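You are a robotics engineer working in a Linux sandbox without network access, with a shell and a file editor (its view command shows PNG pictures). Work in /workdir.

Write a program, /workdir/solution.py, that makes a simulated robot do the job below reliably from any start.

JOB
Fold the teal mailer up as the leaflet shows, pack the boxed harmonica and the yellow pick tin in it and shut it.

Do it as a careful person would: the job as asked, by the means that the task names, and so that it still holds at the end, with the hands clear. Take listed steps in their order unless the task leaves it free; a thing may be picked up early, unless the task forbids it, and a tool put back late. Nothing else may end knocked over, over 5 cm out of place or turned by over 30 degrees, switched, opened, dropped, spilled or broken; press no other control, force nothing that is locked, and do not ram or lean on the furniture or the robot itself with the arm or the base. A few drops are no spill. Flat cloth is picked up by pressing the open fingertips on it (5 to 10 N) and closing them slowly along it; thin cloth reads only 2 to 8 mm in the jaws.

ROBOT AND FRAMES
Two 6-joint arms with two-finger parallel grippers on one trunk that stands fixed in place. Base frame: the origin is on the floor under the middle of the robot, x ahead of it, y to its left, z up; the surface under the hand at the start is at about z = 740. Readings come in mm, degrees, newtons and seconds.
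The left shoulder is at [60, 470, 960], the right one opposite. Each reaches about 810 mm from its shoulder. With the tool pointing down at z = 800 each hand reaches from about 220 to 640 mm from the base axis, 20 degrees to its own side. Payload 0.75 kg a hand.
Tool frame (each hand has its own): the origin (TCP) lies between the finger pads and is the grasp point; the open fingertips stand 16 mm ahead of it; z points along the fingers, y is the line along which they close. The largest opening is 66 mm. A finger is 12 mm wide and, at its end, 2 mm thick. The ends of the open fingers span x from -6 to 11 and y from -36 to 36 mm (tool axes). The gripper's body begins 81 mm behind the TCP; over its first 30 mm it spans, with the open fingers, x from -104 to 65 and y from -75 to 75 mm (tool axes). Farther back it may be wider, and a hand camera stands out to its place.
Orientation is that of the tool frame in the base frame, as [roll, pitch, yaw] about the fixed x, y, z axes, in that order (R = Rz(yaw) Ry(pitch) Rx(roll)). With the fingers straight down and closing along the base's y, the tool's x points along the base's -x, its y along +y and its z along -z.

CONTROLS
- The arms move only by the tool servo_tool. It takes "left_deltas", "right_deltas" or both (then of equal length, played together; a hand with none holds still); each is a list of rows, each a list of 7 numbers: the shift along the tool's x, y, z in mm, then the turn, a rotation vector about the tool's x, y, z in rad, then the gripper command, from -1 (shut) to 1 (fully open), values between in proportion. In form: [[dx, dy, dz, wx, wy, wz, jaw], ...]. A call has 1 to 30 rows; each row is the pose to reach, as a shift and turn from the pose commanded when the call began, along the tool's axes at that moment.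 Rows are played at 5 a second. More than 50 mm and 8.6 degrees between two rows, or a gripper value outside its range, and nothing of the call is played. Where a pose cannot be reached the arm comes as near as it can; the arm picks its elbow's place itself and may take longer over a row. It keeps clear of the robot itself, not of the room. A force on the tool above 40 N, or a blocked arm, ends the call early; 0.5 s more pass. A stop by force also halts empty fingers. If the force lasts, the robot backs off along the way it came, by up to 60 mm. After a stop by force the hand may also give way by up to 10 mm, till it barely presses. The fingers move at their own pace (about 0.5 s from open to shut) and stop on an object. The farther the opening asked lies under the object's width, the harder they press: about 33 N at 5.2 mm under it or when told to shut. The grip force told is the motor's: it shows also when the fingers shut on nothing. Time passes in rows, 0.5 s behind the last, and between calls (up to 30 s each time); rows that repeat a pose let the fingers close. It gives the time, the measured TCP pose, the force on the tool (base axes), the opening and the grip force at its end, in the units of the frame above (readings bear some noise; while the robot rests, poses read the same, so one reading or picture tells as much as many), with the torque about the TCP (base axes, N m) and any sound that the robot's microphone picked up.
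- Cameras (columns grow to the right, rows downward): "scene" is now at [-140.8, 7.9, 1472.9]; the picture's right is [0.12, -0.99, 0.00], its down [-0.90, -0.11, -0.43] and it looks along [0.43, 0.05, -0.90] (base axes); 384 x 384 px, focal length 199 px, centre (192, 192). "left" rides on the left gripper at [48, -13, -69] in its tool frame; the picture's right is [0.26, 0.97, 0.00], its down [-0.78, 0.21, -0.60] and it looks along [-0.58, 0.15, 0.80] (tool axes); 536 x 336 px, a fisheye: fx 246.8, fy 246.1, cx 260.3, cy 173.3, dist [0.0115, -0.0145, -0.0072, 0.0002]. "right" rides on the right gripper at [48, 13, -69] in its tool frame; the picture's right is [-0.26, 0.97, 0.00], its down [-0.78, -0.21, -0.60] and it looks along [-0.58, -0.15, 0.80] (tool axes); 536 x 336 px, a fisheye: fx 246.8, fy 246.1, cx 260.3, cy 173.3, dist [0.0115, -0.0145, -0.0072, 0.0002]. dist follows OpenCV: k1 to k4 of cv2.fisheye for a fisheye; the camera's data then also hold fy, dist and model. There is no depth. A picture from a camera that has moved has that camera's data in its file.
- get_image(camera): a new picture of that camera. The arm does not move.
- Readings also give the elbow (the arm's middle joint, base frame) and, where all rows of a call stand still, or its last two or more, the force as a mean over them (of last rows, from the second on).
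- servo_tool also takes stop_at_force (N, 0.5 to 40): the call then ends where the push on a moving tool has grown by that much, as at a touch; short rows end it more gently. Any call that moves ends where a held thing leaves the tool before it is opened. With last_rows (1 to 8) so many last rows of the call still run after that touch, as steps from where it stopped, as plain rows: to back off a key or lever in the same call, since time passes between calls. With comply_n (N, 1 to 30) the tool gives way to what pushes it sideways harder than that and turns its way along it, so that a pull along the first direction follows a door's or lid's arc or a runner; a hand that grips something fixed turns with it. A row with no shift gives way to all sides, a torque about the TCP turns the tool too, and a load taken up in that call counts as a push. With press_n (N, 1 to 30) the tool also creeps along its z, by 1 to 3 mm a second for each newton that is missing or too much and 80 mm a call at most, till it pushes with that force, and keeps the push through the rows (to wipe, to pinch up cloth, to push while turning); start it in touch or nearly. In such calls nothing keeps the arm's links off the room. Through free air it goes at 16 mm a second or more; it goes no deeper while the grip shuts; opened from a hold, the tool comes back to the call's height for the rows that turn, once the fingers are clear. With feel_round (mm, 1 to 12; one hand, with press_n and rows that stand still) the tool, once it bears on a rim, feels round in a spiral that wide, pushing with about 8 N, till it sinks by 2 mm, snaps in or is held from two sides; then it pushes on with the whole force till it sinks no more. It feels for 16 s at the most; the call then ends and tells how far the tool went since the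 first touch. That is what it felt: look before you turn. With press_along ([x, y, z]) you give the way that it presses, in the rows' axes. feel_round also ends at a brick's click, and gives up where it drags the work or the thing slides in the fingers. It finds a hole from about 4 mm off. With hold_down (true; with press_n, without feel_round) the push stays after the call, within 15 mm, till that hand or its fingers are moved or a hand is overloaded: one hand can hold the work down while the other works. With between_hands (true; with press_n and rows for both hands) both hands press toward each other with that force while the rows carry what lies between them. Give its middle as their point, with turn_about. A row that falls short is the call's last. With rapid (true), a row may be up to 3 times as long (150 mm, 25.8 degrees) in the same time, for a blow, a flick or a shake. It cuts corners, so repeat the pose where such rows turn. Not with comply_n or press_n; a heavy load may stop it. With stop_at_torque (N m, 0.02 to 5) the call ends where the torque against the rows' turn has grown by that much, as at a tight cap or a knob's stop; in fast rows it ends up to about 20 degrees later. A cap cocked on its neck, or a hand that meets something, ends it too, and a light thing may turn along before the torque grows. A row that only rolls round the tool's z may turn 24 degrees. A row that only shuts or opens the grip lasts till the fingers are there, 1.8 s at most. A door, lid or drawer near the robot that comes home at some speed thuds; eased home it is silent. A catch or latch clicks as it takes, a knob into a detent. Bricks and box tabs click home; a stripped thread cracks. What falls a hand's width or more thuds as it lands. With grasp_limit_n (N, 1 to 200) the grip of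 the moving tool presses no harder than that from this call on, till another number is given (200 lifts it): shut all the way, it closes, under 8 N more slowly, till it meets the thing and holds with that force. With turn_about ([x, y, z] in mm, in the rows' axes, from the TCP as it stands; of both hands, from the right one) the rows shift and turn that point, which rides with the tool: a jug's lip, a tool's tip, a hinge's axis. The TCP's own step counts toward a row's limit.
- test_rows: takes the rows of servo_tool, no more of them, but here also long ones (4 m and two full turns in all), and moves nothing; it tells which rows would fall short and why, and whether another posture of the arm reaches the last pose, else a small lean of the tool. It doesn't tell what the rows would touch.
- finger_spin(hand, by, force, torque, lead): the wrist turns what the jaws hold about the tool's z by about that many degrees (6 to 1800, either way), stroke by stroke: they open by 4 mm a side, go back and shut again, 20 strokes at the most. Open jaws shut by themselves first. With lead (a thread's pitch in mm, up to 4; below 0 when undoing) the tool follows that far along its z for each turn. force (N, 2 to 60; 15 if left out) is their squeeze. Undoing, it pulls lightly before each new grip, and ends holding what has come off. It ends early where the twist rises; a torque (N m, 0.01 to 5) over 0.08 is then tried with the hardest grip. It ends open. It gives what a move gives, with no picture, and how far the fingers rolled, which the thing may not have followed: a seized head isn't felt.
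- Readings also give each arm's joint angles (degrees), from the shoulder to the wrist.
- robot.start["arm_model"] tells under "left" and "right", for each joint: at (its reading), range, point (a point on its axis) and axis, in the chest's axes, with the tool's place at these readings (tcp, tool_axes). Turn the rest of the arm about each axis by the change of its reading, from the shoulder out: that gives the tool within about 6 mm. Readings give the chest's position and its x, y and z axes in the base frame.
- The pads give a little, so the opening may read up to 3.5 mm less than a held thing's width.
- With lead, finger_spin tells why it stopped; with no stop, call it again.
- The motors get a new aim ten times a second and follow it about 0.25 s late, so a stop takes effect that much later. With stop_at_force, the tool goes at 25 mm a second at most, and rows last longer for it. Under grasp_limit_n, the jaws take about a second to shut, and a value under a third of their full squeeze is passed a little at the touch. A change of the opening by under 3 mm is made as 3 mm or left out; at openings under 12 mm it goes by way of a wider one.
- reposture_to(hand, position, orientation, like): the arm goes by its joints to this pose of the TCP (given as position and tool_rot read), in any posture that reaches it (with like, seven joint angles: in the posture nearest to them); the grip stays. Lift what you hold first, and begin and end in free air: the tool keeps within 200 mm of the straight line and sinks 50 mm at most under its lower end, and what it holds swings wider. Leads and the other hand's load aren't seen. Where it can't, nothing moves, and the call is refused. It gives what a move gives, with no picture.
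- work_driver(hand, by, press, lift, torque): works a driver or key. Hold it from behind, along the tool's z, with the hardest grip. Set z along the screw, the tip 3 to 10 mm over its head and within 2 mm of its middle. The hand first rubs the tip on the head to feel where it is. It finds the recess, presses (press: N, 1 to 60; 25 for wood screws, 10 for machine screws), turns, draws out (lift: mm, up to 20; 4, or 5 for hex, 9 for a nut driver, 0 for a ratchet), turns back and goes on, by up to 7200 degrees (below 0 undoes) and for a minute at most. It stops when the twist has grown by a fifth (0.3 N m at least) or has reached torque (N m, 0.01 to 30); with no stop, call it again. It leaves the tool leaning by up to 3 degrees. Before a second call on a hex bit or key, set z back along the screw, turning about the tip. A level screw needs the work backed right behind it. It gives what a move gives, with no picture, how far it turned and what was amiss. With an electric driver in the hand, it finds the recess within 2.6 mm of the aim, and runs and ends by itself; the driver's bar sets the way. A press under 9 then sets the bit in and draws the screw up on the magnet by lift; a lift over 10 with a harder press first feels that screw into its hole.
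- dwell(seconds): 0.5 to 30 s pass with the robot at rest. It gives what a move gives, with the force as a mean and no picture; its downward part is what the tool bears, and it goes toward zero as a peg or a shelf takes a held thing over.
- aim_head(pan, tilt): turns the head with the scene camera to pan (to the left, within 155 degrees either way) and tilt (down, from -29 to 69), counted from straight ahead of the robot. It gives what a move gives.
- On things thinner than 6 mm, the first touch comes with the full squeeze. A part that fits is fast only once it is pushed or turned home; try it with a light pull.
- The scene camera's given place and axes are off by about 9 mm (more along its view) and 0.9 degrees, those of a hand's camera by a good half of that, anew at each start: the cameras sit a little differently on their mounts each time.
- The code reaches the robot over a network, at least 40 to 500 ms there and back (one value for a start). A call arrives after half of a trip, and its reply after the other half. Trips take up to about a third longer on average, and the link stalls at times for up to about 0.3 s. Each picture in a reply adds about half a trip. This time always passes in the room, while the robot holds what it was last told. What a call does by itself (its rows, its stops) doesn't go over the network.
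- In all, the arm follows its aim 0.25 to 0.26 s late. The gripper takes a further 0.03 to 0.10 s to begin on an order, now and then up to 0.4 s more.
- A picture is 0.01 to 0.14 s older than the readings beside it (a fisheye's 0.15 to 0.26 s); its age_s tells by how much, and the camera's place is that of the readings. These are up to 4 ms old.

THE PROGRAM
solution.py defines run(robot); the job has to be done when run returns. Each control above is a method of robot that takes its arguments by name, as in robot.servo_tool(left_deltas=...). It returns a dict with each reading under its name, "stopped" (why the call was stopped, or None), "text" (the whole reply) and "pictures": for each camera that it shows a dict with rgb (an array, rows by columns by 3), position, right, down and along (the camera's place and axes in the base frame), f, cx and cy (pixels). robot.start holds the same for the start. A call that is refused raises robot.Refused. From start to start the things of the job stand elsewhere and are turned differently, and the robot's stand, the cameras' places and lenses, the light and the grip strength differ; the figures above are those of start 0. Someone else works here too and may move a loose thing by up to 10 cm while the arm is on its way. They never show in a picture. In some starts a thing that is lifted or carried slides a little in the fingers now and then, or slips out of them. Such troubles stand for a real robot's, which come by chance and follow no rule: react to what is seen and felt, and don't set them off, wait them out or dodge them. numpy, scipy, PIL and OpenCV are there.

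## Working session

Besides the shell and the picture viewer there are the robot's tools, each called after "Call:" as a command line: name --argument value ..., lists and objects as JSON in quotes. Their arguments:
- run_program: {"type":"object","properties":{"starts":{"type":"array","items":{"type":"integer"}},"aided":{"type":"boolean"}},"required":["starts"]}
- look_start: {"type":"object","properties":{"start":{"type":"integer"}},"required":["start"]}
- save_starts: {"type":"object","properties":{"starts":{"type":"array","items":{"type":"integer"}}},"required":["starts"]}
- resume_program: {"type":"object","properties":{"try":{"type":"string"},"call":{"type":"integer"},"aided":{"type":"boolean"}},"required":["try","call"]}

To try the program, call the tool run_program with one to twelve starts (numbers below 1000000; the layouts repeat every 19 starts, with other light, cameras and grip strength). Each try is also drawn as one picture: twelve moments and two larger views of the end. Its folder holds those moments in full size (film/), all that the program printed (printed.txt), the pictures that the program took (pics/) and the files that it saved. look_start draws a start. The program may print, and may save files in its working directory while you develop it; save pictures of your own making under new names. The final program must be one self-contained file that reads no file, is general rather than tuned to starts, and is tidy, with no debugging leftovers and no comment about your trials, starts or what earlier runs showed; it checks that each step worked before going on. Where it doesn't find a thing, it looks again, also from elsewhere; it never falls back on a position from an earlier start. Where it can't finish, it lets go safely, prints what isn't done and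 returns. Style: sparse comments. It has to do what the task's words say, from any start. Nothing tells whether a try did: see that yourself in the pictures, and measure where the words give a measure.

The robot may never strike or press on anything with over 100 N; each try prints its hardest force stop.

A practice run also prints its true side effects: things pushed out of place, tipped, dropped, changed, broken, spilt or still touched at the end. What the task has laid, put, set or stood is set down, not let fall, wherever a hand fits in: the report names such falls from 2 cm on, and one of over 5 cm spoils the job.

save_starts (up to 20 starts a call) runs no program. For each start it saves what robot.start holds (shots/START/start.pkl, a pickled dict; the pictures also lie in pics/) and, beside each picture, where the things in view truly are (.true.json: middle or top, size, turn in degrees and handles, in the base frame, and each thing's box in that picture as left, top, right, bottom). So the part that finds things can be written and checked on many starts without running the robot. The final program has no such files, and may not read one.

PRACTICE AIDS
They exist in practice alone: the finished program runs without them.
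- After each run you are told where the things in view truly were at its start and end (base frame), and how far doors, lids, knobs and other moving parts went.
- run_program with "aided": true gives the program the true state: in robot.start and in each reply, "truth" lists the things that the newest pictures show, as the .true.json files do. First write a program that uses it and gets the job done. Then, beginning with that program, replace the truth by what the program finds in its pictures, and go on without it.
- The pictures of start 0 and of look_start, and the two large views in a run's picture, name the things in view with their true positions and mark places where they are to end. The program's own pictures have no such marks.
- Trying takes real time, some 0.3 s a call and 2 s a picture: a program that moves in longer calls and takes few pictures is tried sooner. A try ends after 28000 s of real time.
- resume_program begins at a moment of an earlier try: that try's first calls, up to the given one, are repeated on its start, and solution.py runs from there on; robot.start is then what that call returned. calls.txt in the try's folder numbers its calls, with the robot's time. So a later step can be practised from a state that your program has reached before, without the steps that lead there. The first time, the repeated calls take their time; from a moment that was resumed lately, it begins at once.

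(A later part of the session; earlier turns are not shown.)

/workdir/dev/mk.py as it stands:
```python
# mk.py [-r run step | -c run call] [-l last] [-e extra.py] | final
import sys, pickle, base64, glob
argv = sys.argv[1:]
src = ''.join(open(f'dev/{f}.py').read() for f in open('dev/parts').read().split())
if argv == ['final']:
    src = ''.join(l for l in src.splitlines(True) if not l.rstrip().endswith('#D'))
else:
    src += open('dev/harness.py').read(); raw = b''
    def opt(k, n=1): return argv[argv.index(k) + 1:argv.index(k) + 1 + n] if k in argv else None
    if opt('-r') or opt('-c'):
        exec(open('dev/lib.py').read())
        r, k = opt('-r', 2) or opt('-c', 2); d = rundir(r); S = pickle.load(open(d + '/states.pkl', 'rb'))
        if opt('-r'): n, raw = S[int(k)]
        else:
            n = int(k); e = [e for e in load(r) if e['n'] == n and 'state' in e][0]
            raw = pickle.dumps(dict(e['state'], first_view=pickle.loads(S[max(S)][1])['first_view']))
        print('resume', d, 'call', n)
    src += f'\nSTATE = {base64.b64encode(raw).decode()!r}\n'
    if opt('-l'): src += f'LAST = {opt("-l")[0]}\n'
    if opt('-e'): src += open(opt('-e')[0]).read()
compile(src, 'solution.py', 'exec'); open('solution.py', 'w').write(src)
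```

Call:
run_program --starts '[60,76,70,72,78,81]' --aided true

```text
start 60: the program ran to its end; ended at 1041 s after 500 calls; force stops 0; side effects: none; picture: runs/087_start60/film.png
truly, at the start (base frame, mm): teal mailer middle [369.0, 18.0, 741.0], turned -56.0 degrees; boxed harmonica middle [437.0, 308.0, 750.0], turned -117.0 degrees; teal mailer inside top [372.0, 20.0, 743.0], turned -56.0 degrees; yellow pick tin middle [335.0, -280.0, 748.0], turned -90.0 degrees; teal mailer left outer wall middle [302.0, 116.0, 741.0], turned to -0.0 degrees (shut 90.0, open 0.0); teal mailer left wall top middle [283.0, 144.0, 741.0], turned to 0.0 degrees (shut 90.0, open 0.0); teal mailer front wall middle [299.0, -29.0, 741.0], turned to 0.0 degrees (shut 90.0, open 0.0); teal mailer left back ear middle [376.0, 154.0, 741.0], turned to 0.0 degrees (shut 90.0, open 0.0); teal mailer left inner wall middle [264.0, 172.0, 741.0], turned to 0.0 degrees (shut 90.0, open 0.0); teal mailer right front ear middle [361.0, -119.0, 741.0], turned to -0.0 degrees (shut 90.0, open 0.0); teal mailer left front ear middle [239.0, 61.0, 741.0], turned to -0.0 degrees (shut 90.0, open 0.0); teal mailer back wall middle [438.0, 65.0, 741.0], turned to -0.0 degrees (shut 90.0, open 0.0); teal mailer left lid wing middle [451.0, 193.0, 741.0], turned to 0.0 degrees (shut 90.0, open 0.0); teal mailer right outer wall middle [435.0, -81.0, 741.0], turned to -0.0 degrees (shut 90.0, open 0.0); teal mailer right wall top middle [454.0, -109.0, 741.0], turned to 0.0 degrees (shut 90.0, open 0.0); teal mailer lid middle [507.0, 111.0, 741.0], turned to -0.0 degrees (shut 90.0, open 0.0)
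truly, at the end (base frame, mm): teal mailer right wall top middle [250.0, -105.0, 802.0], turned to 93.6 degrees (shut 90.0, open 0.0); teal mailer right outer wall middle [249.0, -107.0, 772.0], turned to 89.6 degrees (shut 90.0, open 0.0); teal mailer right lid wing middle [256.0, -97.0, 778.0], turned to 93.4 degrees (shut 90.0, open 0.0); teal mailer right inner wall middle [252.0, -101.0, 772.0], turned to 85.7 degrees (shut 90.0, open 0.0); teal mailer left wall top middle [335.0, 43.0, 802.0], turned to 92.9 degrees (shut 90.0, open 0.0); teal mailer back wall middle [338.0, -57.0, 772.0], turned to 91.2 degrees (shut 90.0, open 0.0); teal mailer lid middle [293.0, -31.0, 800.0], turned to 91.4 degrees (shut 90.0, open 0.0); teal mailer left outer wall middle [337.0, 46.0, 772.0], turned to 89.6 degrees (shut 90.0, open 0.0); teal mailer left inner wall middle [333.0, 40.0, 772.0], turned to 86.5 degrees (shut 90.0, open 0.0); orange t-shirt middle [556.0, -435.0, 776.0], its own corners (two of the hem, then the upper outer ends) [[560.0, -514.0, 745.0], [552.0, -442.0, 745.0], [654.0, -386.0, 745.0], [479.0, -490.0, 745.0]], the middle of its top edge [578.0, -351.0, 749.0], 20% lying open; shirt basket middle [565.0, -438.0, 785.0], turned 0.0 degrees; teal mailer front wall middle [246.0, -4.0, 772.0], turned to 89.2 degrees (shut 90.0, open 0.0)
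truly, parts that move: teal mailer left outer wall turns from 90 (shut) to 0 (open) degrees: -0 at the start, -0 to 90.4 on the way, 89.6 at the end; teal mailer left wall top turns from 90 (shut) to 0 (open) degrees: 0 at the start, 0 to 99.4 on the way, 92.9 at the end; teal mailer front wall turns from 90 (shut) to 0 (open) degrees: 0 at the start, 0 to 146.8 on the way, 89.2 at the end; teal mailer left back ear turns from 90 (shut) to 0 (open) degrees: 0 at the start, -30.1 to 149.8 on the way, 89.5 at the end; teal mailer left inner wall turns from 90 (shut) to 0 (open) degrees: 0 at the start, 0 to 108.7 on the way, 86.5 at the end; teal mailer right front ear turns from 90 (shut) to 0 (open) degrees: -0 at the start, -27.9 to 147.9 on the way, 89.5 at the end; teal mailer left front ear turns from 90 (shut) to 0 (open) degrees: -0 at the start, -27.9 to 140.7 on the way, 89.5 at the end; teal mailer back wall turns from 90 (shut) to 0 (open) degrees: -0 at the start, -0 to 145.8 on the way, 91.2 at the end
pried front 9
pried left back ear 21
END

start 76: the program ran to its end; ended at 1066 s after 508 calls; force stops 0; side effects: none; picture: runs/087_start76/film.png
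truly, at the start (base frame, mm): teal mailer middle [289.0, 1.0, 741.0], turned -73.0 degrees; boxed harmonica middle [397.0, 306.0, 750.0], turned -37.0 degrees; teal mailer inside top [293.0, 2.0, 743.0], turned -73.0 degrees; yellow pick tin middle [335.0, -280.0, 748.0], turned -90.0 degrees; teal mailer right outer wall middle [323.0, -113.0, 741.0], turned to -0.0 degrees (shut 90.0, open 0.0); teal mailer right wall top middle [333.0, -146.0, 741.0], turned to 0.0 degrees (shut 90.0, open 0.0); teal mailer right inner wall middle [343.0, -178.0, 741.0], turned to 0.0 degrees (shut 90.0, open 0.0); teal mailer right back ear middle [399.0, -79.0, 741.0], turned to 0.0 degrees (shut 90.0, open 0.0); teal mailer right front ear middle [241.0, -127.0, 741.0], turned to -0.0 degrees (shut 90.0, open 0.0); teal mailer left back ear middle [336.0, 128.0, 741.0], turned to 0.0 degrees (shut 90.0, open 0.0); teal mailer left lid wing middle [419.0, 144.0, 741.0], turned to 0.0 degrees (shut 90.0, open 0.0); teal mailer back wall middle [369.0, 25.0, 741.0], turned to -0.0 degrees (shut 90.0, open 0.0); teal mailer front wall middle [209.0, -24.0, 741.0], turned to 0.0 degrees (shut 90.0, open 0.0); teal mailer right lid wing middle [477.0, -46.0, 741.0], turned to 0.0 degrees (shut 90.0, open 0.0); teal mailer left inner wall middle [235.0, 179.0, 741.0], turned to 0.0 degrees (shut 90.0, open 0.0); teal mailer left wall top middle [244.0, 147.0, 741.0], turned to 0.0 degrees (shut 90.0, open 0.0)
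truly, at the end (base frame, mm): teal mailer right wall top middle [262.0, -106.0, 803.0], turned to 87.0 degrees (shut 90.0, open 0.0); teal mailer right outer wall middle [261.0, -109.0, 772.0], turned to 89.6 degrees (shut 90.0, open 0.0); teal mailer right inner wall middle [264.0, -102.0, 773.0], turned to 92.3 degrees (shut 90.0, open 0.0); teal mailer left wall top middle [346.0, 43.0, 802.0], turned to 92.6 degrees (shut 90.0, open 0.0); teal mailer back wall middle [350.0, -58.0, 772.0], turned to 91.3 degrees (shut 90.0, open 0.0); teal mailer lid middle [305.0, -32.0, 800.0], turned to 91.3 degrees (shut 90.0, open 0.0); teal mailer left outer wall middle [348.0, 45.0, 772.0], turned to 89.6 degrees (shut 90.0, open 0.0); teal mailer left inner wall middle [344.0, 39.0, 772.0], turned to 86.7 degrees (shut 90.0, open 0.0); orange t-shirt middle [556.0, -435.0, 776.0], its own corners (two of the hem, then the upper outer ends) [[560.0, -514.0, 745.0], [552.0, -442.0, 745.0], [654.0, -386.0, 745.0], [479.0, -490.0, 745.0]], the middle of its top edge [578.0, -351.0, 749.0], 20% lying open; shirt basket middle [565.0, -438.0, 785.0], turned 0.0 degrees; teal mailer front wall middle [257.0, -5.0, 772.0], turned to 89.2 degrees (shut 90.0, open 0.0)
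truly, parts that move: teal mailer right outer wall turns from 90 (shut) to 0 (open) degrees: -0 at the start, -0 to 90.5 on the way, 89.6 at the end; teal mailer right wall top turns from 90 (shut) to 0 (open) degrees: 0 at the start, 0 to 97.2 on the way, 87 at the end; teal mailer right inner wall turns from 90 (shut) to 0 (open) degrees: 0 at the start, 0 to 110.3 on the way, 92.3 at the end; teal mailer right back ear turns from 90 (shut) to 0 (open) degrees: 0 at the start, -22.6 to 155.4 on the way, 89.5 at the end; teal mailer right front ear turns from 90 (shut) to 0 (open) degrees: -0 at the start, -30.5 to 141.1 on the way, 89.5 at the end; teal mailer left back ear turns from 90 (shut) to 0 (open) degrees: 0 at the start, -30.3 to 148.8 on the way, 89.5 at the end; teal mailer left lid wing turns from 90 (shut) to 0 (open) degrees: 0 at the start, -0.4 to 162.6 on the way, 95.1 at the end; teal mailer back wall turns from 90 (shut) to 0 (open) degrees: -0 at the start, -0 to 146 on the way, 91.3 at the end
pried front 9
pried left back ear 23
END

start 70: the program ran to its end; ended at 1188 s after 518 calls; force stops 0; side effects: none; picture: runs/087_start70/film.png
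truly, at the start (base frame, mm): teal mailer middle [266.0, -2.0, 741.0], turned -62.0 degrees; boxed harmonica middle [427.0, 320.0, 750.0], turned -81.0 degrees; teal mailer inside top [270.0, 0.0, 743.0], turned -62.0 degrees; yellow pick tin middle [335.0, -280.0, 748.0], turned -90.0 degrees; teal mailer left lid wing middle [367.0, 165.0, 741.0], turned to 0.0 degrees (shut 90.0, open 0.0); teal mailer lid middle [413.0, 77.0, 741.0], turned to -0.0 degrees (shut 90.0, open 0.0); teal mailer right inner wall middle [354.0, -166.0, 741.0], turned to 0.0 degrees (shut 90.0, open 0.0); teal mailer right wall top middle [338.0, -136.0, 741.0], turned to 0.0 degrees (shut 90.0, open 0.0); teal mailer left back ear middle [288.0, 133.0, 741.0], turned to 0.0 degrees (shut 90.0, open 0.0); teal mailer tuck flap middle [483.0, 114.0, 741.0], turned to -0.0 degrees (shut 90.0, open 0.0); teal mailer right outer wall middle [323.0, -106.0, 741.0], turned to -0.0 degrees (shut 90.0, open 0.0); teal mailer back wall middle [341.0, 38.0, 741.0], turned to -0.0 degrees (shut 90.0, open 0.0); teal mailer right back ear middle [390.0, -58.0, 741.0], turned to 0.0 degrees (shut 90.0, open 0.0); teal mailer right front ear middle [245.0, -136.0, 741.0], turned to -0.0 degrees (shut 90.0, open 0.0); teal mailer left outer wall middle [210.0, 103.0, 741.0], turned to -0.0 degrees (shut 90.0, open 0.0); teal mailer right lid wing middle [460.0, -11.0, 741.0], turned to 0.0 degrees (shut 90.0, open 0.0)
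truly, at the end (base frame, mm): teal mailer right wall top middle [262.0, -112.0, 803.0], turned to 89.3 degrees (shut 90.0, open 0.0); teal mailer right outer wall middle [260.0, -115.0, 772.0], turned to 89.5 degrees (shut 90.0, open 0.0); teal mailer right lid wing middle [268.0, -104.0, 778.0], turned to 94.7 degrees (shut 90.0, open 0.0); teal mailer right inner wall middle [264.0, -109.0, 773.0], turned to 90.1 degrees (shut 90.0, open 0.0); teal mailer back wall middle [350.0, -65.0, 772.0], turned to 91.2 degrees (shut 90.0, open 0.0); teal mailer lid middle [305.0, -39.0, 800.0], turned to 91.3 degrees (shut 90.0, open 0.0); teal mailer left wall top middle [348.0, 35.0, 802.0], turned to 92.7 degrees (shut 90.0, open 0.0); teal mailer left outer wall middle [349.0, 38.0, 772.0], turned to 89.6 degrees (shut 90.0, open 0.0); teal mailer left inner wall middle [346.0, 32.0, 772.0], turned to 86.6 degrees (shut 90.0, open 0.0); orange t-shirt middle [556.0, -435.0, 776.0], its own corners (two of the hem, then the upper outer ends) [[560.0, -514.0, 745.0], [552.0, -442.0, 745.0], [654.0, -386.0, 745.0], [479.0, -490.0, 745.0]], the middle of its top edge [579.0, -351.0, 749.0], 20% lying open; shirt basket middle [565.0, -438.0, 785.0], turned 0.0 degrees; teal mailer front wall middle [258.0, -11.0, 772.0], turned to 89.2 degrees (shut 90.0, open 0.0)
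truly, parts that move: teal mailer left lid wing turns from 90 (shut) to 0 (open) degrees: 0 at the start, 0 to 161.8 on the way, 95.1 at the end; teal mailer lid turns from 90 (shut) to 0 (open) degrees: -0 at the start, -30.6 to 91.3 on the way, 91.3 at the end; teal mailer right inner wall turns from 90 (shut) to 0 (open) degrees: 0 at the start, 0 to 110.2 on the way, 90.1 at the end; teal mailer right wall top turns from 90 (shut) to 0 (open) degrees: 0 at the start, 0 to 95 on the way, 89.3 at the end; teal mailer left back ear turns from 90 (shut) to 0 (open) degrees: 0 at the start, -30.3 to 144.3 on the way, 89.5 at the end; teal mailer tuck flap turns from 90 (shut) to 0 (open) degrees: -0 at the start, -0 to 113.4 on the way, 88.3 at the end; teal mailer right outer wall turns from 90 (shut) to 0 (open) degrees: -0 at the start, -0 to 90.5 on the way, 89.5 at the end; teal mailer back wall turns from 90 (shut) to 0 (open) degrees: -0 at the start, -0 to 145.5 on the way, 91.2 at the end
pried front 10
pried left back ear 21
END

start 72: the program ran to its end; ended at 1123 s after 499 calls; force stops 0; side effects: none; picture: runs/087_start72/film.png
truly, at the start (base frame, mm): teal mailer middle [339.0, -4.0, 741.0], turned -58.0 degrees; boxed harmonica middle [436.0, 314.0, 750.0], turned -29.0 degrees; teal mailer inside top [342.0, -2.0, 743.0], turned -58.0 degrees; yellow pick tin middle [335.0, -280.0, 748.0], turned -90.0 degrees; teal mailer left back ear middle [352.0, 132.0, 741.0], turned to 0.0 degrees (shut 90.0, open 0.0); teal mailer left lid wing middle [428.0, 168.0, 741.0], turned to 0.0 degrees (shut 90.0, open 0.0); teal mailer left wall top middle [258.0, 126.0, 741.0], turned to 0.0 degrees (shut 90.0, open 0.0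); teal mailer left outer wall middle [276.0, 97.0, 741.0], turned to -0.0 degrees (shut 90.0, open 0.0); teal mailer left inner wall middle [240.0, 154.0, 741.0], turned to 0.0 degrees (shut 90.0, open 0.0); teal mailer lid middle [480.0, 84.0, 741.0], turned to -0.0 degrees (shut 90.0, open 0.0); teal mailer back wall middle [410.0, 40.0, 741.0], turned to -0.0 degrees (shut 90.0, open 0.0); teal mailer right front ear middle [326.0, -140.0, 741.0], turned to -0.0 degrees (shut 90.0, open 0.0); teal mailer right outer wall middle [402.0, -105.0, 741.0], turned to -0.0 degrees (shut 90.0, open 0.0); teal mailer right wall top middle [419.0, -134.0, 741.0], turned to 0.0 degrees (shut 90.0, open 0.0); teal mailer front wall middle [268.0, -48.0, 741.0], turned to 0.0 degrees (shut 90.0, open 0.0); teal mailer tuck flap middle [547.0, 125.0, 741.0], turned to -0.0 degrees (shut 90.0, open 0.0)
truly, at the end (base frame, mm): teal mailer right wall top middle [257.0, -104.0, 803.0], turned to 89.4 degrees (shut 90.0, open 0.0); teal mailer right outer wall middle [255.0, -107.0, 772.0], turned to 89.5 degrees (shut 90.0, open 0.0); teal mailer right lid wing middle [263.0, -96.0, 778.0], turned to 94.7 degrees (shut 90.0, open 0.0); teal mailer right inner wall middle [259.0, -101.0, 773.0], turned to 89.9 degrees (shut 90.0, open 0.0); teal mailer left wall top middle [343.0, 43.0, 802.0], turned to 93.5 degrees (shut 90.0, open 0.0); teal mailer back wall middle [345.0, -57.0, 772.0], turned to 91.2 degrees (shut 90.0, open 0.0); teal mailer lid middle [300.0, -31.0, 800.0], turned to 91.4 degrees (shut 90.0, open 0.0); teal mailer left outer wall middle [345.0, 46.0, 772.0], turned to 89.6 degrees (shut 90.0, open 0.0); teal mailer left inner wall middle [341.0, 39.0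, 772.0], turned to 85.8 degrees (shut 90.0, open 0.0); orange t-shirt middle [556.0, -435.0, 776.0], its own corners (two of the hem, then the upper outer ends) [[560.0, -514.0, 745.0], [552.0, -442.0, 745.0], [654.0, -386.0, 745.0], [479.0, -490.0, 745.0]], the middle of its top edge [578.0, -351.0, 749.0], 20% lying open; shirt basket middle [565.0, -438.0, 785.0], turned 0.0 degrees; teal mailer front wall middle [254.0, -3.0, 772.0], turned to 89.2 degrees (shut 90.0, open 0.0)
truly, parts that move: teal mailer left back ear turns from 90 (shut) to 0 (open) degrees: 0 at the start, -31 to 145.2 on the way, 89.5 at the end; teal mailer left lid wing turns from 90 (shut) to 0 (open) degrees: 0 at the start, -1.7 to 166.5 on the way, 94.3 at the end; teal mailer left wall top turns from 90 (shut) to 0 (open) degrees: 0 at the start, -0.5 to 99.6 on the way, 93.5 at the end; teal mailer left outer wall turns from 90 (shut) to 0 (open) degrees: -0 at the start, -2.8 to 90.4 on the way, 89.6 at the end; teal mailer left inner wall turns from 90 (shut) to 0 (open) degrees: 0 at the start, -0.2 to 102.6 on the way, 85.8 at the end; teal mailer lid turns from 90 (shut) to 0 (open) degrees: -0 at the start, -30.4 to 91.4 on the way, 91.4 at the end; teal mailer back wall turns from 90 (shut) to 0 (open) degrees: -0 at the start, -0 to 146.1 on the way, 91.2 at the end; teal mailer right front ear turns from 90 (shut) to 0 (open) degrees: -0 at the start, -27.9 to 145.7 on the way, 89.5 at the end
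pried front 9
pried left back ear 24
END

start 78: the program ran to its end; ended at 1045 s after 518 calls; force stops 0; side effects: none; picture: runs/087_start78/film.png
truly, at the start (base frame, mm): teal mailer middle [242.0, -18.0, 741.0], turned -93.0 degrees; boxed harmonica middle [350.0, 326.0, 750.0], turned 125.0 degrees; teal mailer inside top [246.0, -18.0, 743.0], turned -93.0 degrees; yellow pick tin middle [285.0, -280.0, 748.0], turned -90.0 degrees; teal mailer left back ear middle [330.0, 86.0, 741.0], turned to 0.0 degrees (shut 90.0, open 0.0); teal mailer left lid wing middle [413.0, 72.0, 741.0], turned to 0.0 degrees (shut 90.0, open 0.0); teal mailer left outer wall middle [248.0, 101.0, 741.0], turned to -0.0 degrees (shut 90.0, open 0.0); teal mailer left wall top middle [250.0, 134.0, 741.0], turned to 0.0 degrees (shut 90.0, open 0.0); teal mailer left inner wall middle [251.0, 168.0, 741.0], turned to 0.0 degrees (shut 90.0, open 0.0); teal mailer back wall middle [326.0, -23.0, 741.0], turned to -0.0 degrees (shut 90.0, open 0.0); teal mailer lid middle [408.0, -27.0, 741.0], turned to -0.0 degrees (shut 90.0, open 0.0); teal mailer left front ear middle [165.0, 94.0, 741.0], turned to -0.0 degrees (shut 90.0, open 0.0); teal mailer right back ear middle [319.0, -131.0, 741.0], turned to 0.0 degrees (shut 90.0, open 0.0); teal mailer right wall top middle [234.0, -171.0, 741.0], turned to 0.0 degrees (shut 90.0, open 0.0); teal mailer right outer wall middle [236.0, -137.0, 741.0], turned to -0.0 degrees (shut 90.0, open 0.0); teal mailer right inner wall middle [232.0, -204.0, 741.0], turned to 0.0 degrees (shut 90.0, open 0.0)
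truly, at the end (base frame, mm): teal mailer right wall top middle [252.0, -108.0, 802.0], turned to 93.5 degrees (shut 90.0, open 0.0); teal mailer right outer wall middle [251.0, -111.0, 772.0], turned to 89.6 degrees (shut 90.0, open 0.0); teal mailer right lid wing middle [259.0, -100.0, 778.0], turned to 94.7 degrees (shut 90.0, open 0.0); teal mailer right inner wall middle [254.0, -105.0, 772.0], turned to 85.8 degrees (shut 90.0, open 0.0); orange t-shirt middle [506.0, -435.0, 776.0], its own corners (two of the hem, then the upper outer ends) [[510.0, -514.0, 745.0], [502.0, -442.0, 745.0], [604.0, -386.0, 745.0], [429.0, -490.0, 745.0]], the middle of its top edge [528.0, -351.0, 749.0], 20% lying open; teal mailer left wall top middle [342.0, 37.0, 803.0], turned to 88.1 degrees (shut 90.0, open 0.0); teal mailer back wall middle [342.0, -63.0, 772.0], turned to 91.2 degrees (shut 90.0, open 0.0); teal mailer lid middle [297.0, -36.0, 800.0], turned to 91.3 degrees (shut 90.0, open 0.0); shirt basket middle [515.0, -438.0, 785.0], turned 0.0 degrees; teal mailer left outer wall middle [343.0, 40.0, 772.0], turned to 89.5 degrees (shut 90.0, open 0.0); teal mailer left inner wall middle [340.0, 34.0, 773.0], turned to 91.2 degrees (shut 90.0, open 0.0); teal mailer front wall middle [251.0, -7.0, 772.0], turned to 89.2 degrees (shut 90.0, open 0.0)
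truly, parts that move: teal mailer left back ear turns from 90 (shut) to 0 (open) degrees: 0 at the start, -23.8 to 147 on the way, 89.5 at the end; teal mailer left lid wing turns from 90 (shut) to 0 (open) degrees: 0 at the start, -0.3 to 162 on the way, 94.8 at the end; teal mailer left outer wall turns from 90 (shut) to 0 (open) degrees: -0 at the start, -2.7 to 90.4 on the way, 89.5 at the end; teal mailer left wall top turns from 90 (shut) to 0 (open) degrees: 0 at the start, -0.4 to 99.5 on the way, 88.1 at the end; teal mailer left inner wall turns from 90 (shut) to 0 (open) degrees: 0 at the start, -0.2 to 111.4 on the way, 91.2 at the end; teal mailer back wall turns from 90 (shut) to 0 (open) degrees: -0 at the start, -0 to 146.4 on the way, 91.2 at the end; teal mailer lid turns from 90 (shut) to 0 (open) degrees: -0 at the start, -29.5 to 91.3 on the way, 91.3 at the end; teal mailer left front ear turns from 90 (shut) to 0 (open) degrees: -0 at the start, -31 to 144.2 on the way, 89.5 at the end
pried front 8
pried right back ear 18
END

start 81: the program ran to its end; ended at 1006 s after 495 calls; force stops 0; side effects: none; picture: runs/087_start81/film.png
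truly, at the start (base frame, mm): teal mailer middle [349.0, -68.0, 741.0], turned -124.0 degrees; boxed harmonica middle [449.0, 317.0, 750.0], turned -4.0 degrees; teal mailer inside top [353.0, -70.0, 743.0], turned -124.0 degrees; yellow pick tin middle [335.0, -280.0, 748.0], turned -90.0 degrees; teal mailer right outer wall middle [282.0, -166.0, 741.0], turned to -0.0 degrees (shut 90.0, open 0.0); teal mailer left front ear middle [342.0, 68.0, 741.0], turned to -0.0 degrees (shut 90.0, open 0.0); teal mailer right wall top middle [263.0, -194.0, 741.0], turned to 0.0 degrees (shut 90.0, open 0.0); teal mailer right back ear middle [357.0, -204.0, 741.0], turned to 0.0 degrees (shut 90.0, open 0.0); teal mailer right inner wall middle [245.0, -222.0, 741.0], turned to 0.0 degrees (shut 90.0, open 0.0); teal mailer front wall middle [280.0, -21.0, 741.0], turned to 0.0 degrees (shut 90.0, open 0.0); teal mailer right front ear middle [220.0, -111.0, 741.0], turned to -0.0 degrees (shut 90.0, open 0.0); teal mailer back wall middle [419.0, -115.0, 741.0], turned to -0.0 degrees (shut 90.0, open 0.0); teal mailer left outer wall middle [416.0, 31.0, 741.0], turned to -0.0 degrees (shut 90.0, open 0.0); teal mailer right lid wing middle [431.0, -244.0, 741.0], turned to 0.0 degrees (shut 90.0, open 0.0); teal mailer left wall top middle [435.0, 59.0, 741.0], turned to 0.0 degrees (shut 90.0, open 0.0); teal mailer left inner wall middle [454.0, 86.0, 741.0], turned to 0.0 degrees (shut 90.0, open 0.0)
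truly, at the end (base frame, mm): teal mailer right wall top middle [259.0, -105.0, 802.0], turned to 93.1 degrees (shut 90.0, open 0.0); teal mailer right outer wall middle [257.0, -108.0, 772.0], turned to 89.6 degrees (shut 90.0, open 0.0); teal mailer right lid wing middle [264.0, -97.0, 778.0], turned to 94.0 degrees (shut 90.0, open 0.0); teal mailer right inner wall middle [260.0, -101.0, 772.0], turned to 86.2 degrees (shut 90.0, open 0.0); teal mailer left wall top middle [343.0, 43.0, 802.0], turned to 93.3 degrees (shut 90.0, open 0.0); teal mailer back wall middle [347.0, -57.0, 772.0], turned to 91.3 degrees (shut 90.0, open 0.0); teal mailer lid middle [301.0, -31.0, 800.0], turned to 91.3 degrees (shut 90.0, open 0.0); teal mailer left outer wall middle [344.0, 46.0, 772.0], turned to 89.6 degrees (shut 90.0, open 0.0); teal mailer left inner wall middle [341.0, 40.0, 772.0], turned to 86.0 degrees (shut 90.0, open 0.0); orange t-shirt middle [556.0, -435.0, 776.0], its own corners (two of the hem, then the upper outer ends) [[560.0, -514.0, 745.0], [552.0, -442.0, 745.0], [654.0, -386.0, 745.0], [479.0, -490.0, 745.0]], the middle of its top edge [578.0, -351.0, 749.0], 20% lying open; shirt basket middle [565.0, -438.0, 785.0], turned 0.0 degrees; teal mailer front wall middle [254.0, -4.0, 772.0], turned to 89.2 degrees (shut 90.0, open 0.0)
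truly, parts that move: teal mailer right outer wall turns from 90 (shut) to 0 (open) degrees: -0 at the start, -0 to 90.5 on the way, 89.6 at the end; teal mailer left front ear turns from 90 (shut) to 0 (open) degrees: -0 at the start, -33.3 to 142 on the way, 89.5 at the end; teal mailer right wall top turns from 90 (shut) to 0 (open) degrees: 0 at the start, 0 to 98.3 on the way, 93.1 at the end; teal mailer right back ear turns from 90 (shut) to 0 (open) degrees: 0 at the start, -31.7 to 151.6 on the way, 89.5 at the end; teal mailer right inner wall turns from 90 (shut) to 0 (open) degrees: 0 at the start, 0 to 111.9 on the way, 86.2 at the end; teal mailer front wall turns from 90 (shut) to 0 (open) degrees: 0 at the start, 0 to 148.2 on the way, 89.2 at the end; teal mailer right front ear turns from 90 (shut) to 0 (open) degrees: -0 at the start, -33.3 to 139.2 on the way, 89.5 at the end; teal mailer back wall turns from 90 (shut) to 0 (open) degrees: -0 at the start, -0 to 146.5 on the way, 91.3 at the end
pried front 10
pried right back ear 6
pried right back ear 23
END
```

```bash
cd /workdir; for d in runs/087_*; do echo "#### $d"; awk '/== 10/{exit} {print}' $d/trace.txt | grep -E 'TROUBLE|harm=|tin=' | sed -E 's/^([0-9]+ [a-z_]+:[0-9]+).*(harm=[^ ]*).*/\1 \2/' | cut -c1-160 | head -12; grep TROUBLE $d/trace.txt | cut -c1-160; done
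```

```text
#### runs/087_start60
1 calibrate:875 harm=437/308/750/-117/0
221 take:1004 harm=443/315/751/-112/0
222 take:1008 harm=443/315/750/-112/0
226 raise_side:1249 harm=443/316/750/-112/0
230 raise_side:1252 harm=444/319/750/-112/0
#### runs/087_start70
1 calibrate:875 harm=427/320/750/-81/0
236 take:1004 harm=428/321/750/-81/0
237 settle:353 harm=428/321/750/-80/0
242 raise_side:1249 harm=428/322/750/-80/0
248 raise_side:1252 harm=429/326/750/-81/0
#### runs/087_start72
1 calibrate:875 harm=436/314/750/-29/0
#### runs/087_start76
1 calibrate:875 harm=397/306/750/-37/0
228 take:1004 harm=399/308/750/-34/0
236 raise_side:1249 harm=399/310/750/-33/0
240 raise_side:1252 harm=399/311/750/-32/0
#### runs/087_start78
1 calibrate:875 harm=350/326/750/125/0
#### runs/087_start81
1 calibrate:875 harm=449/317/750/-4/0
```

```bash
cd /workdir; python3 dev/mk.py final; cp solution.py dev/final_v3.py; mkdir -p dev_bak_v3; cp dev/p1.py dev/p2.py dev/p3.py dev_bak_v3/; wc -l solution.py; awk 'length>120{print FILENAME": "FNR": "length}' solution.py; grep -nE '#D|note\(|truth|open\(|pickle|print\(' solution.py; python3 -m pyflakes solution.py 2>&1 | head; grep -nE '^\s*#|"""' solution.py | cut -c1-170
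```

```text
1682 solution.py
1670:            print(f'Trying to {what}: {why}')
1680:            print('Not done:', '; '.join(what for what, *_ in steps[i:]))
1682:    print('The mailer is folded, packed and shut.')
python3.13: No module named pyflakes
1:"""Folds the teal mailer, packs the harmonica and the pick tin in it and shuts it.
4:"""
23:    """A move did not work out."""
31:# Geometry
74:    """The left tool's axes: spun about its length, its top leant toward the lid and then to its own side."""
79:    """The point between the fingertips, the tool's axes, the opening and the force put on the work."""
96:# The arms
110:    """The TCP, its axes, the elbow and the wrist."""
135:    """Corners of the hand's convex parts, in the tool's axes from between the fingertips."""
161:    """One arm, with the offsets of its joints and a model of their softness and friction."""
199:        """How many degrees the joints keep from their limits over these poses."""
206:        """Keeps the wrist joints of q and brings the fingertips as near to p as the arm can."""
214:        """How far the soft joints yield to the arm's weight and to a push on the work."""
227:        """The command that brings the joints to q against their give and friction."""
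236:        """After a stop the robot commands each arm to just bear its own weight."""
241:        """Adapts the friction, or after a stop the command itself, to where the arm came to rest in free air."""
252:    """Fills in rows wherever a step is longer than the robot takes."""
262:    """Cuts the arms' routes into rows of poses that lie at most a step and a turn apart."""
273:    """Both arms, and what is known of the mailer and of the hold on it."""
294:        """paths: for each arm, rows of joint angles with the pose that they stand for."""
314:            # Card that slides off a finger counts as a lost grip; the jaws' opening tells a real one.
320:        """Moves through free air: the fingertips on a straight line, the wrist joint by joint."""
337:        """routes: for each arm, an equal number of poses to pass on straight lines."""
360:        """Pushes on as hard as it takes to bring the fingertips to their goal."""
368:        """A picture of the hand's camera, with the joint angles at which it was taken."""
376:        """The view of a hand's camera, or else of the head's."""
381:# The mailer
391:    """For each panel: its parent, a point of its crease, the way from there into it, and its outline on the blank."""
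440:    """Points along the panels' outlines: panel, place, tangent and whether the card is cut there."""
462:    """The mailer's place (x, y, yaw) and the angle of each crease."""
472:        """Turns and shifts that take each panel from the flat blank to its place in the room."""
484:        """A frame on the panel's crease whose axes are the mailer's while the panel stands upright."""
493:# Seeing
496:    """Pixels of points given in the camera's axes."""
526:    """How many of their own lengths the rays D go from c before they meet card."""
532:# Points on the card's edges as a camera sees them; outline: with no card behind them; facing: not seen edge-on.
537:    """A picture with its camera's place, how teal it is, and where no hand hides the room."""
563:        """The edges that should show if the panels have the turns G and the shifts t."""
581:        """For each edge point: how far along its normal the picture has an edge, if it has one, and if it must."""
600:        """Points of the outline that have no teal inside or only teal outside."""
607:        """How well the card, so placed, agrees with the teal area."""
617:    """Tries the mailer at many places round its own and keeps the one at which its outline fits best."""
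633:    """Tries a panel at many angles and keeps the one at which edges and teal area fit best."""
646:    """Fits place, angles and small slips of the cameras to the edges; counts outline points found, sought, denied."""
676:    """loose: the range of each crease that is free to move; changed: those whose angle may be anywhere in it."""
687:    """Searches ever more widely until a fit is clearly right, or else takes the best one if it is fair."""
702:    """Brings the mailer's place and the angles of its loose panels up to date."""
718:# rim: points with their normals; tint: how hue and brightness tell the thing from the wood round it.
726:    """Where between the corners low and high the thing's outline stands out best: a score and (x, y, yaw)."""
748:    """Score, place and the thing as it lies: a harmonica that is not seen flat may stand on its edge."""
755:# Measuring the arms against the flat blank
757:# Stretches of the blank's left half whose edges stand clear.
763:# Where each hand looks from: place over the table, slant of the fingers and spin.
770:    """Points on the outlines of the open fingers, with tangents and outward ways."""
782:    """Where the camera sits on the hand, from the fingers' outlines."""
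811:    """The place (x, y, yaw) at which the flat blank covers most teal and least wood."""
841:    """Points of the blank's outline with the pixels and normals at which the picture shows them."""
872:    """Finds the blank, and from each hand's pictures of it the offsets of that arm's joints."""
902:    # A blank that was moved between the pictures leaves misses or offsets that no arm has.
912:# Looking and holding
919:    """A pose on the mailer, given as for the left hand; finger picks one fingertip in place of their middle."""
929:    """Goes near the work and makes sure from there that the mailer has not been moved."""
935:    """Looks from near by, and from farther off as well if a panel isn't where it was thought to be."""
961:    """Presses the card onto the table with the open fingertips, in the first lean that the arm takes with ease."""
992:    """Holds the mailer by a wall, slides it to where the other hand can work on it and presses it down."""
1009:# The front and back walls
1012:    """Slides fingertips over the table. One that sticks would dig in ever harder, so it backs up and goes on higher."""
1027:    """Slides the flat blank by two fingertips in the notches between its back ears and its wings."""
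1052:    """Turns the blank so that one hand pushes straight at its front edge and the other at a back ear; gives both."""
1064:    """Poses of the outer fingertip at some radius and angle round a crease that lies on the table."""
1074:    """Taps along the table until the fingertip meets the card, and sets it down just short of there."""
1091:    """Bends a flat panel off the table by the friction of a fingertip on its cut edge."""
1094:    # The arm is stiff along its reach, and only a push near that line keeps the finger from skidding.
1122:            """The fingertip goes along with the panel's edge, which would jam if it had to slide."""
1141:    """Pries up one of the back wall's ears and swings the wall up by it."""
1188:# The ears and the side walls
1191:    """Sweeps an ear far into the mailer, from where it springs back to about square."""
1225:    """Pushes the back wall upright by the lid's wing."""
1238:    """The holding hand tips the mailer, so that a finger of the other gets under the side flap and can bend it up."""
1259:    """Rolls the inner wall over the ears, squeezes it against the outer one and drags its tabs home."""
1273:    # This is how the walls spring back if the tabs do not take.
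1309:        # A back wall that leans out lifts its ear into the way of the wall top.
1324:# The lid's flaps
1327:    """Bends the tuck flap, and with it the lid backward, which makes room for packing."""
1356:    """Pinches the wing and turns it about its crease as far as the wrist goes."""
1374:    """The front finger sweeps the wing round while the rear one backs the lid."""
1405:# Packing and shutting
1408:    """Leaves the mailer where both hands reach into it and round it."""
1423:    """The nearer hand, the thing as it lies, its place (x, y, yaw) and that hand's view of it from above."""
1447:    """How far the hand keeps from the edges of the card."""
1454:    """Grips the thing by two of its sides, with the hand spun clear of the mailer and of all else on the table."""
1476:    """Takes the fingers down into the mailer, slowly through the places (x, y, z, downward force) and out again."""
1486:    """Pushes the harmonica against the back wall, which leaves room for the tin."""
1491:    """Slides a thing in the mailer by pressing on its top."""
1498:    """Carries the thing low over the table, lifts it over the side wall and sets it down before the leaning lid."""
1544:    """Looks into the mailer from over its lid, and moves the thing if it is in the way of the flaps or of the tin."""
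1578:    """Steers the tuck flap in behind the front wall, while the other hand backs the mailer."""
1580:        """The front fingertip on the flap; the rear one passes wide of the crease and then closes in on the lid."""
1593:            # Only while the flap is bent does the fingertip have the friction to take the lid along.
1607:        """The rear fingertip on the lid, with the front one lifted clear of the wall."""
1614:    # A lid that is part way down leaves no room to take the mailer by a wall.
1638:    """Lets go, draws each hand back along its fingers and lifts it."""
```

Call:
run_program --starts '[63,64,65,66,67,68,71,77,79,80]'

```text
start 63: the program ran to its end; ended at 1015 s after 480 calls; force stops 0; side effects: none; picture: runs/088_start63/film.png
truly, at the start (base frame, mm): teal mailer middle [282.0, 35.0, 741.0], turned -59.0 degrees; boxed harmonica middle [424.0, 349.0, 750.0], turned 159.0 degrees; teal mailer inside top [286.0, 37.0, 743.0], turned -59.0 degrees; yellow pick tin middle [335.0, -280.0, 748.0], turned -90.0 degrees; teal mailer left lid wing middle [373.0, 206.0, 741.0], turned to 0.0 degrees (shut 90.0, open 0.0); teal mailer right outer wall middle [344.0, -67.0, 741.0], turned to -0.0 degrees (shut 90.0, open 0.0); teal mailer lid middle [425.0, 121.0, 741.0], turned to -0.0 degrees (shut 90.0, open 0.0); teal mailer right wall top middle [362.0, -96.0, 741.0], turned to 0.0 degrees (shut 90.0, open 0.0); teal mailer left back ear middle [297.0, 170.0, 741.0], turned to 0.0 degrees (shut 90.0, open 0.0); teal mailer right inner wall middle [379.0, -125.0, 741.0], turned to 0.0 degrees (shut 90.0, open 0.0); teal mailer back wall middle [354.0, 78.0, 741.0], turned to -0.0 degrees (shut 90.0, open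 0.0); teal mailer right front ear middle [268.0, -101.0, 741.0], turned to -0.0 degrees (shut 90.0, open 0.0); teal mailer right back ear middle [409.0, -15.0, 741.0], turned to 0.0 degrees (shut 90.0, open 0.0); teal mailer tuck flap middle [492.0, 162.0, 741.0], turned to -0.0 degrees (shut 90.0, open 0.0); teal mailer left outer wall middle [220.0, 136.0, 741.0], turned to -0.0 degrees (shut 90.0, open 0.0); teal mailer front wall middle [211.0, -9.0, 741.0], turned to 0.0 degrees (shut 90.0, open 0.0)
truly, at the end (base frame, mm): teal mailer right wall top middle [248.0, -103.0, 802.0], turned to 93.7 degrees (shut 90.0, open 0.0); teal mailer right outer wall middle [246.0, -106.0, 772.0], turned to 89.6 degrees (shut 90.0, open 0.0); teal mailer right lid wing middle [254.0, -95.0, 778.0], turned to 95.2 degrees (shut 90.0, open 0.0); teal mailer right inner wall middle [250.0, -100.0, 772.0], turned to 85.6 degrees (shut 90.0, open 0.0); teal mailer left wall top middle [333.0, 44.0, 802.0], turned to 92.2 degrees (shut 90.0, open 0.0); teal mailer back wall middle [336.0, -56.0, 772.0], turned to 91.2 degrees (shut 90.0, open 0.0); teal mailer lid middle [291.0, -29.0, 800.0], turned to 91.3 degrees (shut 90.0, open 0.0); teal mailer left outer wall middle [335.0, 47.0, 772.0], turned to 89.6 degrees (shut 90.0, open 0.0); teal mailer left inner wall middle [331.0, 41.0, 772.0], turned to 87.1 degrees (shut 90.0, open 0.0); orange t-shirt middle [556.0, -435.0, 776.0], its own corners (two of the hem, then the upper outer ends) [[560.0, -514.0, 745.0], [552.0, -442.0, 745.0], [654.0, -386.0, 745.0], [479.0, -490.0, 745.0]], the middle of its top edge [578.0, -351.0, 749.0], 20% lying open; shirt basket middle [565.0, -438.0, 785.0], turned 0.0 degrees; teal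 mailer front wall middle [244.0, -2.0, 772.0], turned to 89.2 degrees (shut 90.0, open 0.0)
truly, parts that move: teal mailer left lid wing turns from 90 (shut) to 0 (open) degrees: 0 at the start, -1.1 to 162.2 on the way, 94.8 at the end; teal mailer right outer wall turns from 90 (shut) to 0 (open) degrees: -0 at the start, -0 to 90.5 on the way, 89.6 at the end; teal mailer lid turns from 90 (shut) to 0 (open) degrees: -0 at the start, -28.1 to 91.3 on the way, 91.3 at the end; teal mailer right wall top turns from 90 (shut) to 0 (open) degrees: 0 at the start, 0 to 97.3 on the way, 93.7 at the end; teal mailer left back ear turns from 90 (shut) to 0 (open) degrees: 0 at the start, -31.6 to 147.8 on the way, 89.5 at the end; teal mailer right inner wall turns from 90 (shut) to 0 (open) degrees: 0 at the start, 0 to 109.7 on the way, 85.6 at the end; teal mailer back wall turns from 90 (shut) to 0 (open) degrees: -0 at the start, -0 to 146 on the way, 91.2 at the end; teal mailer right front ear turns from 90 (shut) to 0 (open) degrees: -0 at the start, -29.5 to 146.4 on the way, 89.5 at the end
The mailer is folded, packed and shut.

start 64: the program ran to its end; ended at 994 s after 506 calls; force stops 0; side effects: none; picture: runs/088_start64/film.png
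truly, at the start (base frame, mm): teal mailer middle [336.0, -39.0, 741.0], turned -121.0 degrees; boxed harmonica middle [434.0, 366.0, 750.0], turned 48.0 degrees; teal mailer inside top [340.0, -41.0, 743.0], turned -121.0 degrees; yellow pick tin middle [335.0, -280.0, 748.0], turned -90.0 degrees; teal mailer left front ear middle [322.0, 96.0, 741.0], turned to -0.0 degrees (shut 90.0, open 0.0); teal mailer right back ear middle [351.0, -175.0, 741.0], turned to 0.0 degrees (shut 90.0, open 0.0); teal mailer right outer wall middle [275.0, -141.0, 741.0], turned to -0.0 degrees (shut 90.0, open 0.0); teal mailer right wall top middle [257.0, -170.0, 741.0], turned to 0.0 degrees (shut 90.0, open 0.0); teal mailer left wall top middle [415.0, 92.0, 741.0], turned to 0.0 degrees (shut 90.0, open 0.0); teal mailer back wall middle [408.0, -83.0, 741.0], turned to -0.0 degrees (shut 90.0, open 0.0); teal mailer left inner wall middle [433.0, 120.0, 741.0], turned to 0.0 degrees (shut 90.0, open 0.0); teal mailer left outer wall middle [398.0, 63.0, 741.0], turned to -0.0 degrees (shut 90.0, open 0.0); teal mailer right inner wall middle [240.0, -198.0, 741.0], turned to 0.0 degrees (shut 90.0, open 0.0); teal mailer right front ear middle [210.0, -89.0, 741.0], turned to -0.0 degrees (shut 90.0, open 0.0); teal mailer right lid wing middle [428.0, -210.0, 741.0], turned to 0.0 degrees (shut 90.0, open 0.0); teal mailer front wall middle [265.0, 4.0, 741.0], turned to 0.0 degrees (shut 90.0, open 0.0)
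truly, at the end (base frame, mm): teal mailer right wall top middle [262.0, -109.0, 802.0], turned to 93.5 degrees (shut 90.0, open 0.0); teal mailer right outer wall middle [261.0, -112.0, 772.0], turned to 89.6 degrees (shut 90.0, open 0.0); teal mailer right lid wing middle [267.0, -103.0, 778.0], turned to 90.3 degrees (shut 90.0, open 0.0); teal mailer right inner wall middle [264.0, -106.0, 772.0], turned to 85.8 degrees (shut 90.0, open 0.0); teal mailer left wall top middle [346.0, 39.0, 802.0], turned to 92.9 degrees (shut 90.0, open 0.0); teal mailer back wall middle [350.0, -61.0, 772.0], turned to 91.2 degrees (shut 90.0, open 0.0); teal mailer lid middle [305.0, -35.0, 800.0], turned to 91.3 degrees (shut 90.0, open 0.0); teal mailer left outer wall middle [348.0, 42.0, 772.0], turned to 89.6 degrees (shut 90.0, open 0.0); teal mailer left inner wall middle [345.0, 35.0, 772.0], turned to 86.4 degrees (shut 90.0, open 0.0); orange t-shirt middle [556.0, -435.0, 776.0], its own corners (two of the hem, then the upper outer ends) [[560.0, -514.0, 745.0], [552.0, -442.0, 745.0], [654.0, -386.0, 745.0], [479.0, -490.0, 745.0]], the middle of its top edge [578.0, -351.0, 749.0], 20% lying open; shirt basket middle [565.0, -438.0, 785.0], turned 0.0 degrees; teal mailer front wall middle [257.0, -9.0, 772.0], turned to 89.2 degrees (shut 90.0, open 0.0)
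truly, parts that move: teal mailer left front ear turns from 90 (shut) to 0 (open) degrees: -0 at the start, -27.9 to 150.9 on the way, 89.5 at the end; teal mailer right back ear turns from 90 (shut) to 0 (open) degrees: 0 at the start, -30.2 to 156.5 on the way, 89.5 at the end; teal mailer right outer wall turns from 90 (shut) to 0 (open) degrees: -0 at the start, -0.7 to 90.5 on the way, 89.6 at the end; teal mailer right wall top turns from 90 (shut) to 0 (open) degrees: 0 at the start, 0 to 95.8 on the way, 93.5 at the end; teal mailer left wall top turns from 90 (shut) to 0 (open) degrees: 0 at the start, -0.2 to 99.4 on the way, 92.9 at the end; teal mailer back wall turns from 90 (shut) to 0 (open) degrees: -0 at the start, -0 to 145.7 on the way, 91.2 at the end; teal mailer left inner wall turns from 90 (shut) to 0 (open) degrees: 0 at the start, 0 to 108.2 on the way, 86.4 at the end; teal mailer left outer wall turns from 90 (shut) to 0 (open) degrees: -0 at the start, -2.4 to 90.4 on the way, 89.6 at the end
The mailer is folded, packed and shut.

start 65: the program ran to its end; ended at 1294 s after 532 calls; force stops 0; side effects: none; picture: runs/088_start65/film.png
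truly, at the start (base frame, mm): teal mailer middle [265.0, -22.0, 741.0], turned -115.0 degrees; boxed harmonica middle [449.0, 383.0, 750.0], turned 116.0 degrees; teal mailer inside top [269.0, -24.0, 743.0], turned -115.0 degrees; yellow pick tin middle [335.0, -280.0, 748.0], turned -90.0 degrees; teal mailer right lid wing middle [374.0, -183.0, 741.0], turned to 0.0 degrees (shut 90.0, open 0.0); teal mailer left inner wall middle [344.0, 146.0, 741.0], turned to 0.0 degrees (shut 90.0, open 0.0); teal mailer right back ear middle [294.0, -155.0, 741.0], turned to 0.0 degrees (shut 90.0, open 0.0); teal mailer lid middle [416.0, -93.0, 741.0], turned to -0.0 degrees (shut 90.0, open 0.0); teal mailer back wall middle [341.0, -58.0, 741.0], turned to -0.0 degrees (shut 90.0, open 0.0); teal mailer tuck flap middle [487.0, -126.0, 741.0], turned to -0.0 degrees (shut 90.0, open 0.0); teal mailer left wall top middle [330.0, 116.0, 741.0], turned to 0.0 degrees (shut 90.0, open 0.0); teal mailer right outer wall middle [215.0, -130.0, 741.0], turned to -0.0 degrees (shut 90.0, open 0.0); teal mailer left outer wall middle [315.0, 86.0, 741.0], turned to -0.0 degrees (shut 90.0, open 0.0); teal mailer right wall top middle [200.0, -161.0, 741.0], turned to 0.0 degrees (shut 90.0, open 0.0); teal mailer left back ear middle [386.0, 41.0, 741.0], turned to 0.0 degrees (shut 90.0, open 0.0); teal mailer left lid wing middle [458.0, -3.0, 741.0], turned to 0.0 degrees (shut 90.0, open 0.0)
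truly, at the end (base frame, mm): teal mailer right wall top middle [253.0, -111.0, 802.0], turned to 93.6 degrees (shut 90.0, open 0.0); teal mailer right outer wall middle [251.0, -114.0, 772.0], turned to 89.6 degrees (shut 90.0, open 0.0); teal mailer right lid wing middle [258.0, -104.0, 778.0], turned to 91.3 degrees (shut 90.0, open 0.0); teal mailer left wall top middle [337.0, 37.0, 802.0], turned to 93.2 degrees (shut 90.0, open 0.0); teal mailer back wall middle [341.0, -63.0, 772.0], turned to 91.2 degrees (shut 90.0, open 0.0); teal mailer lid middle [295.0, -37.0, 800.0], turned to 91.3 degrees (shut 90.0, open 0.0); teal mailer left outer wall middle [338.0, 40.0, 772.0], turned to 89.6 degrees (shut 90.0, open 0.0); teal mailer left inner wall middle [335.0, 34.0, 772.0], turned to 86.1 degrees (shut 90.0, open 0.0); orange t-shirt middle [556.0, -435.0, 776.0], its own corners (two of the hem, then the upper outer ends) [[560.0, -514.0, 745.0], [552.0, -442.0, 745.0], [654.0, -386.0, 745.0], [479.0, -490.0, 745.0]], the middle of its top edge [578.0, -351.0, 749.0], 20% lying open; shirt basket middle [565.0, -438.0, 785.0], turned 0.0 degrees; teal mailer front wall middle [248.0, -10.0, 772.0], turned to 89.2 degrees (shut 90.0, open 0.0)
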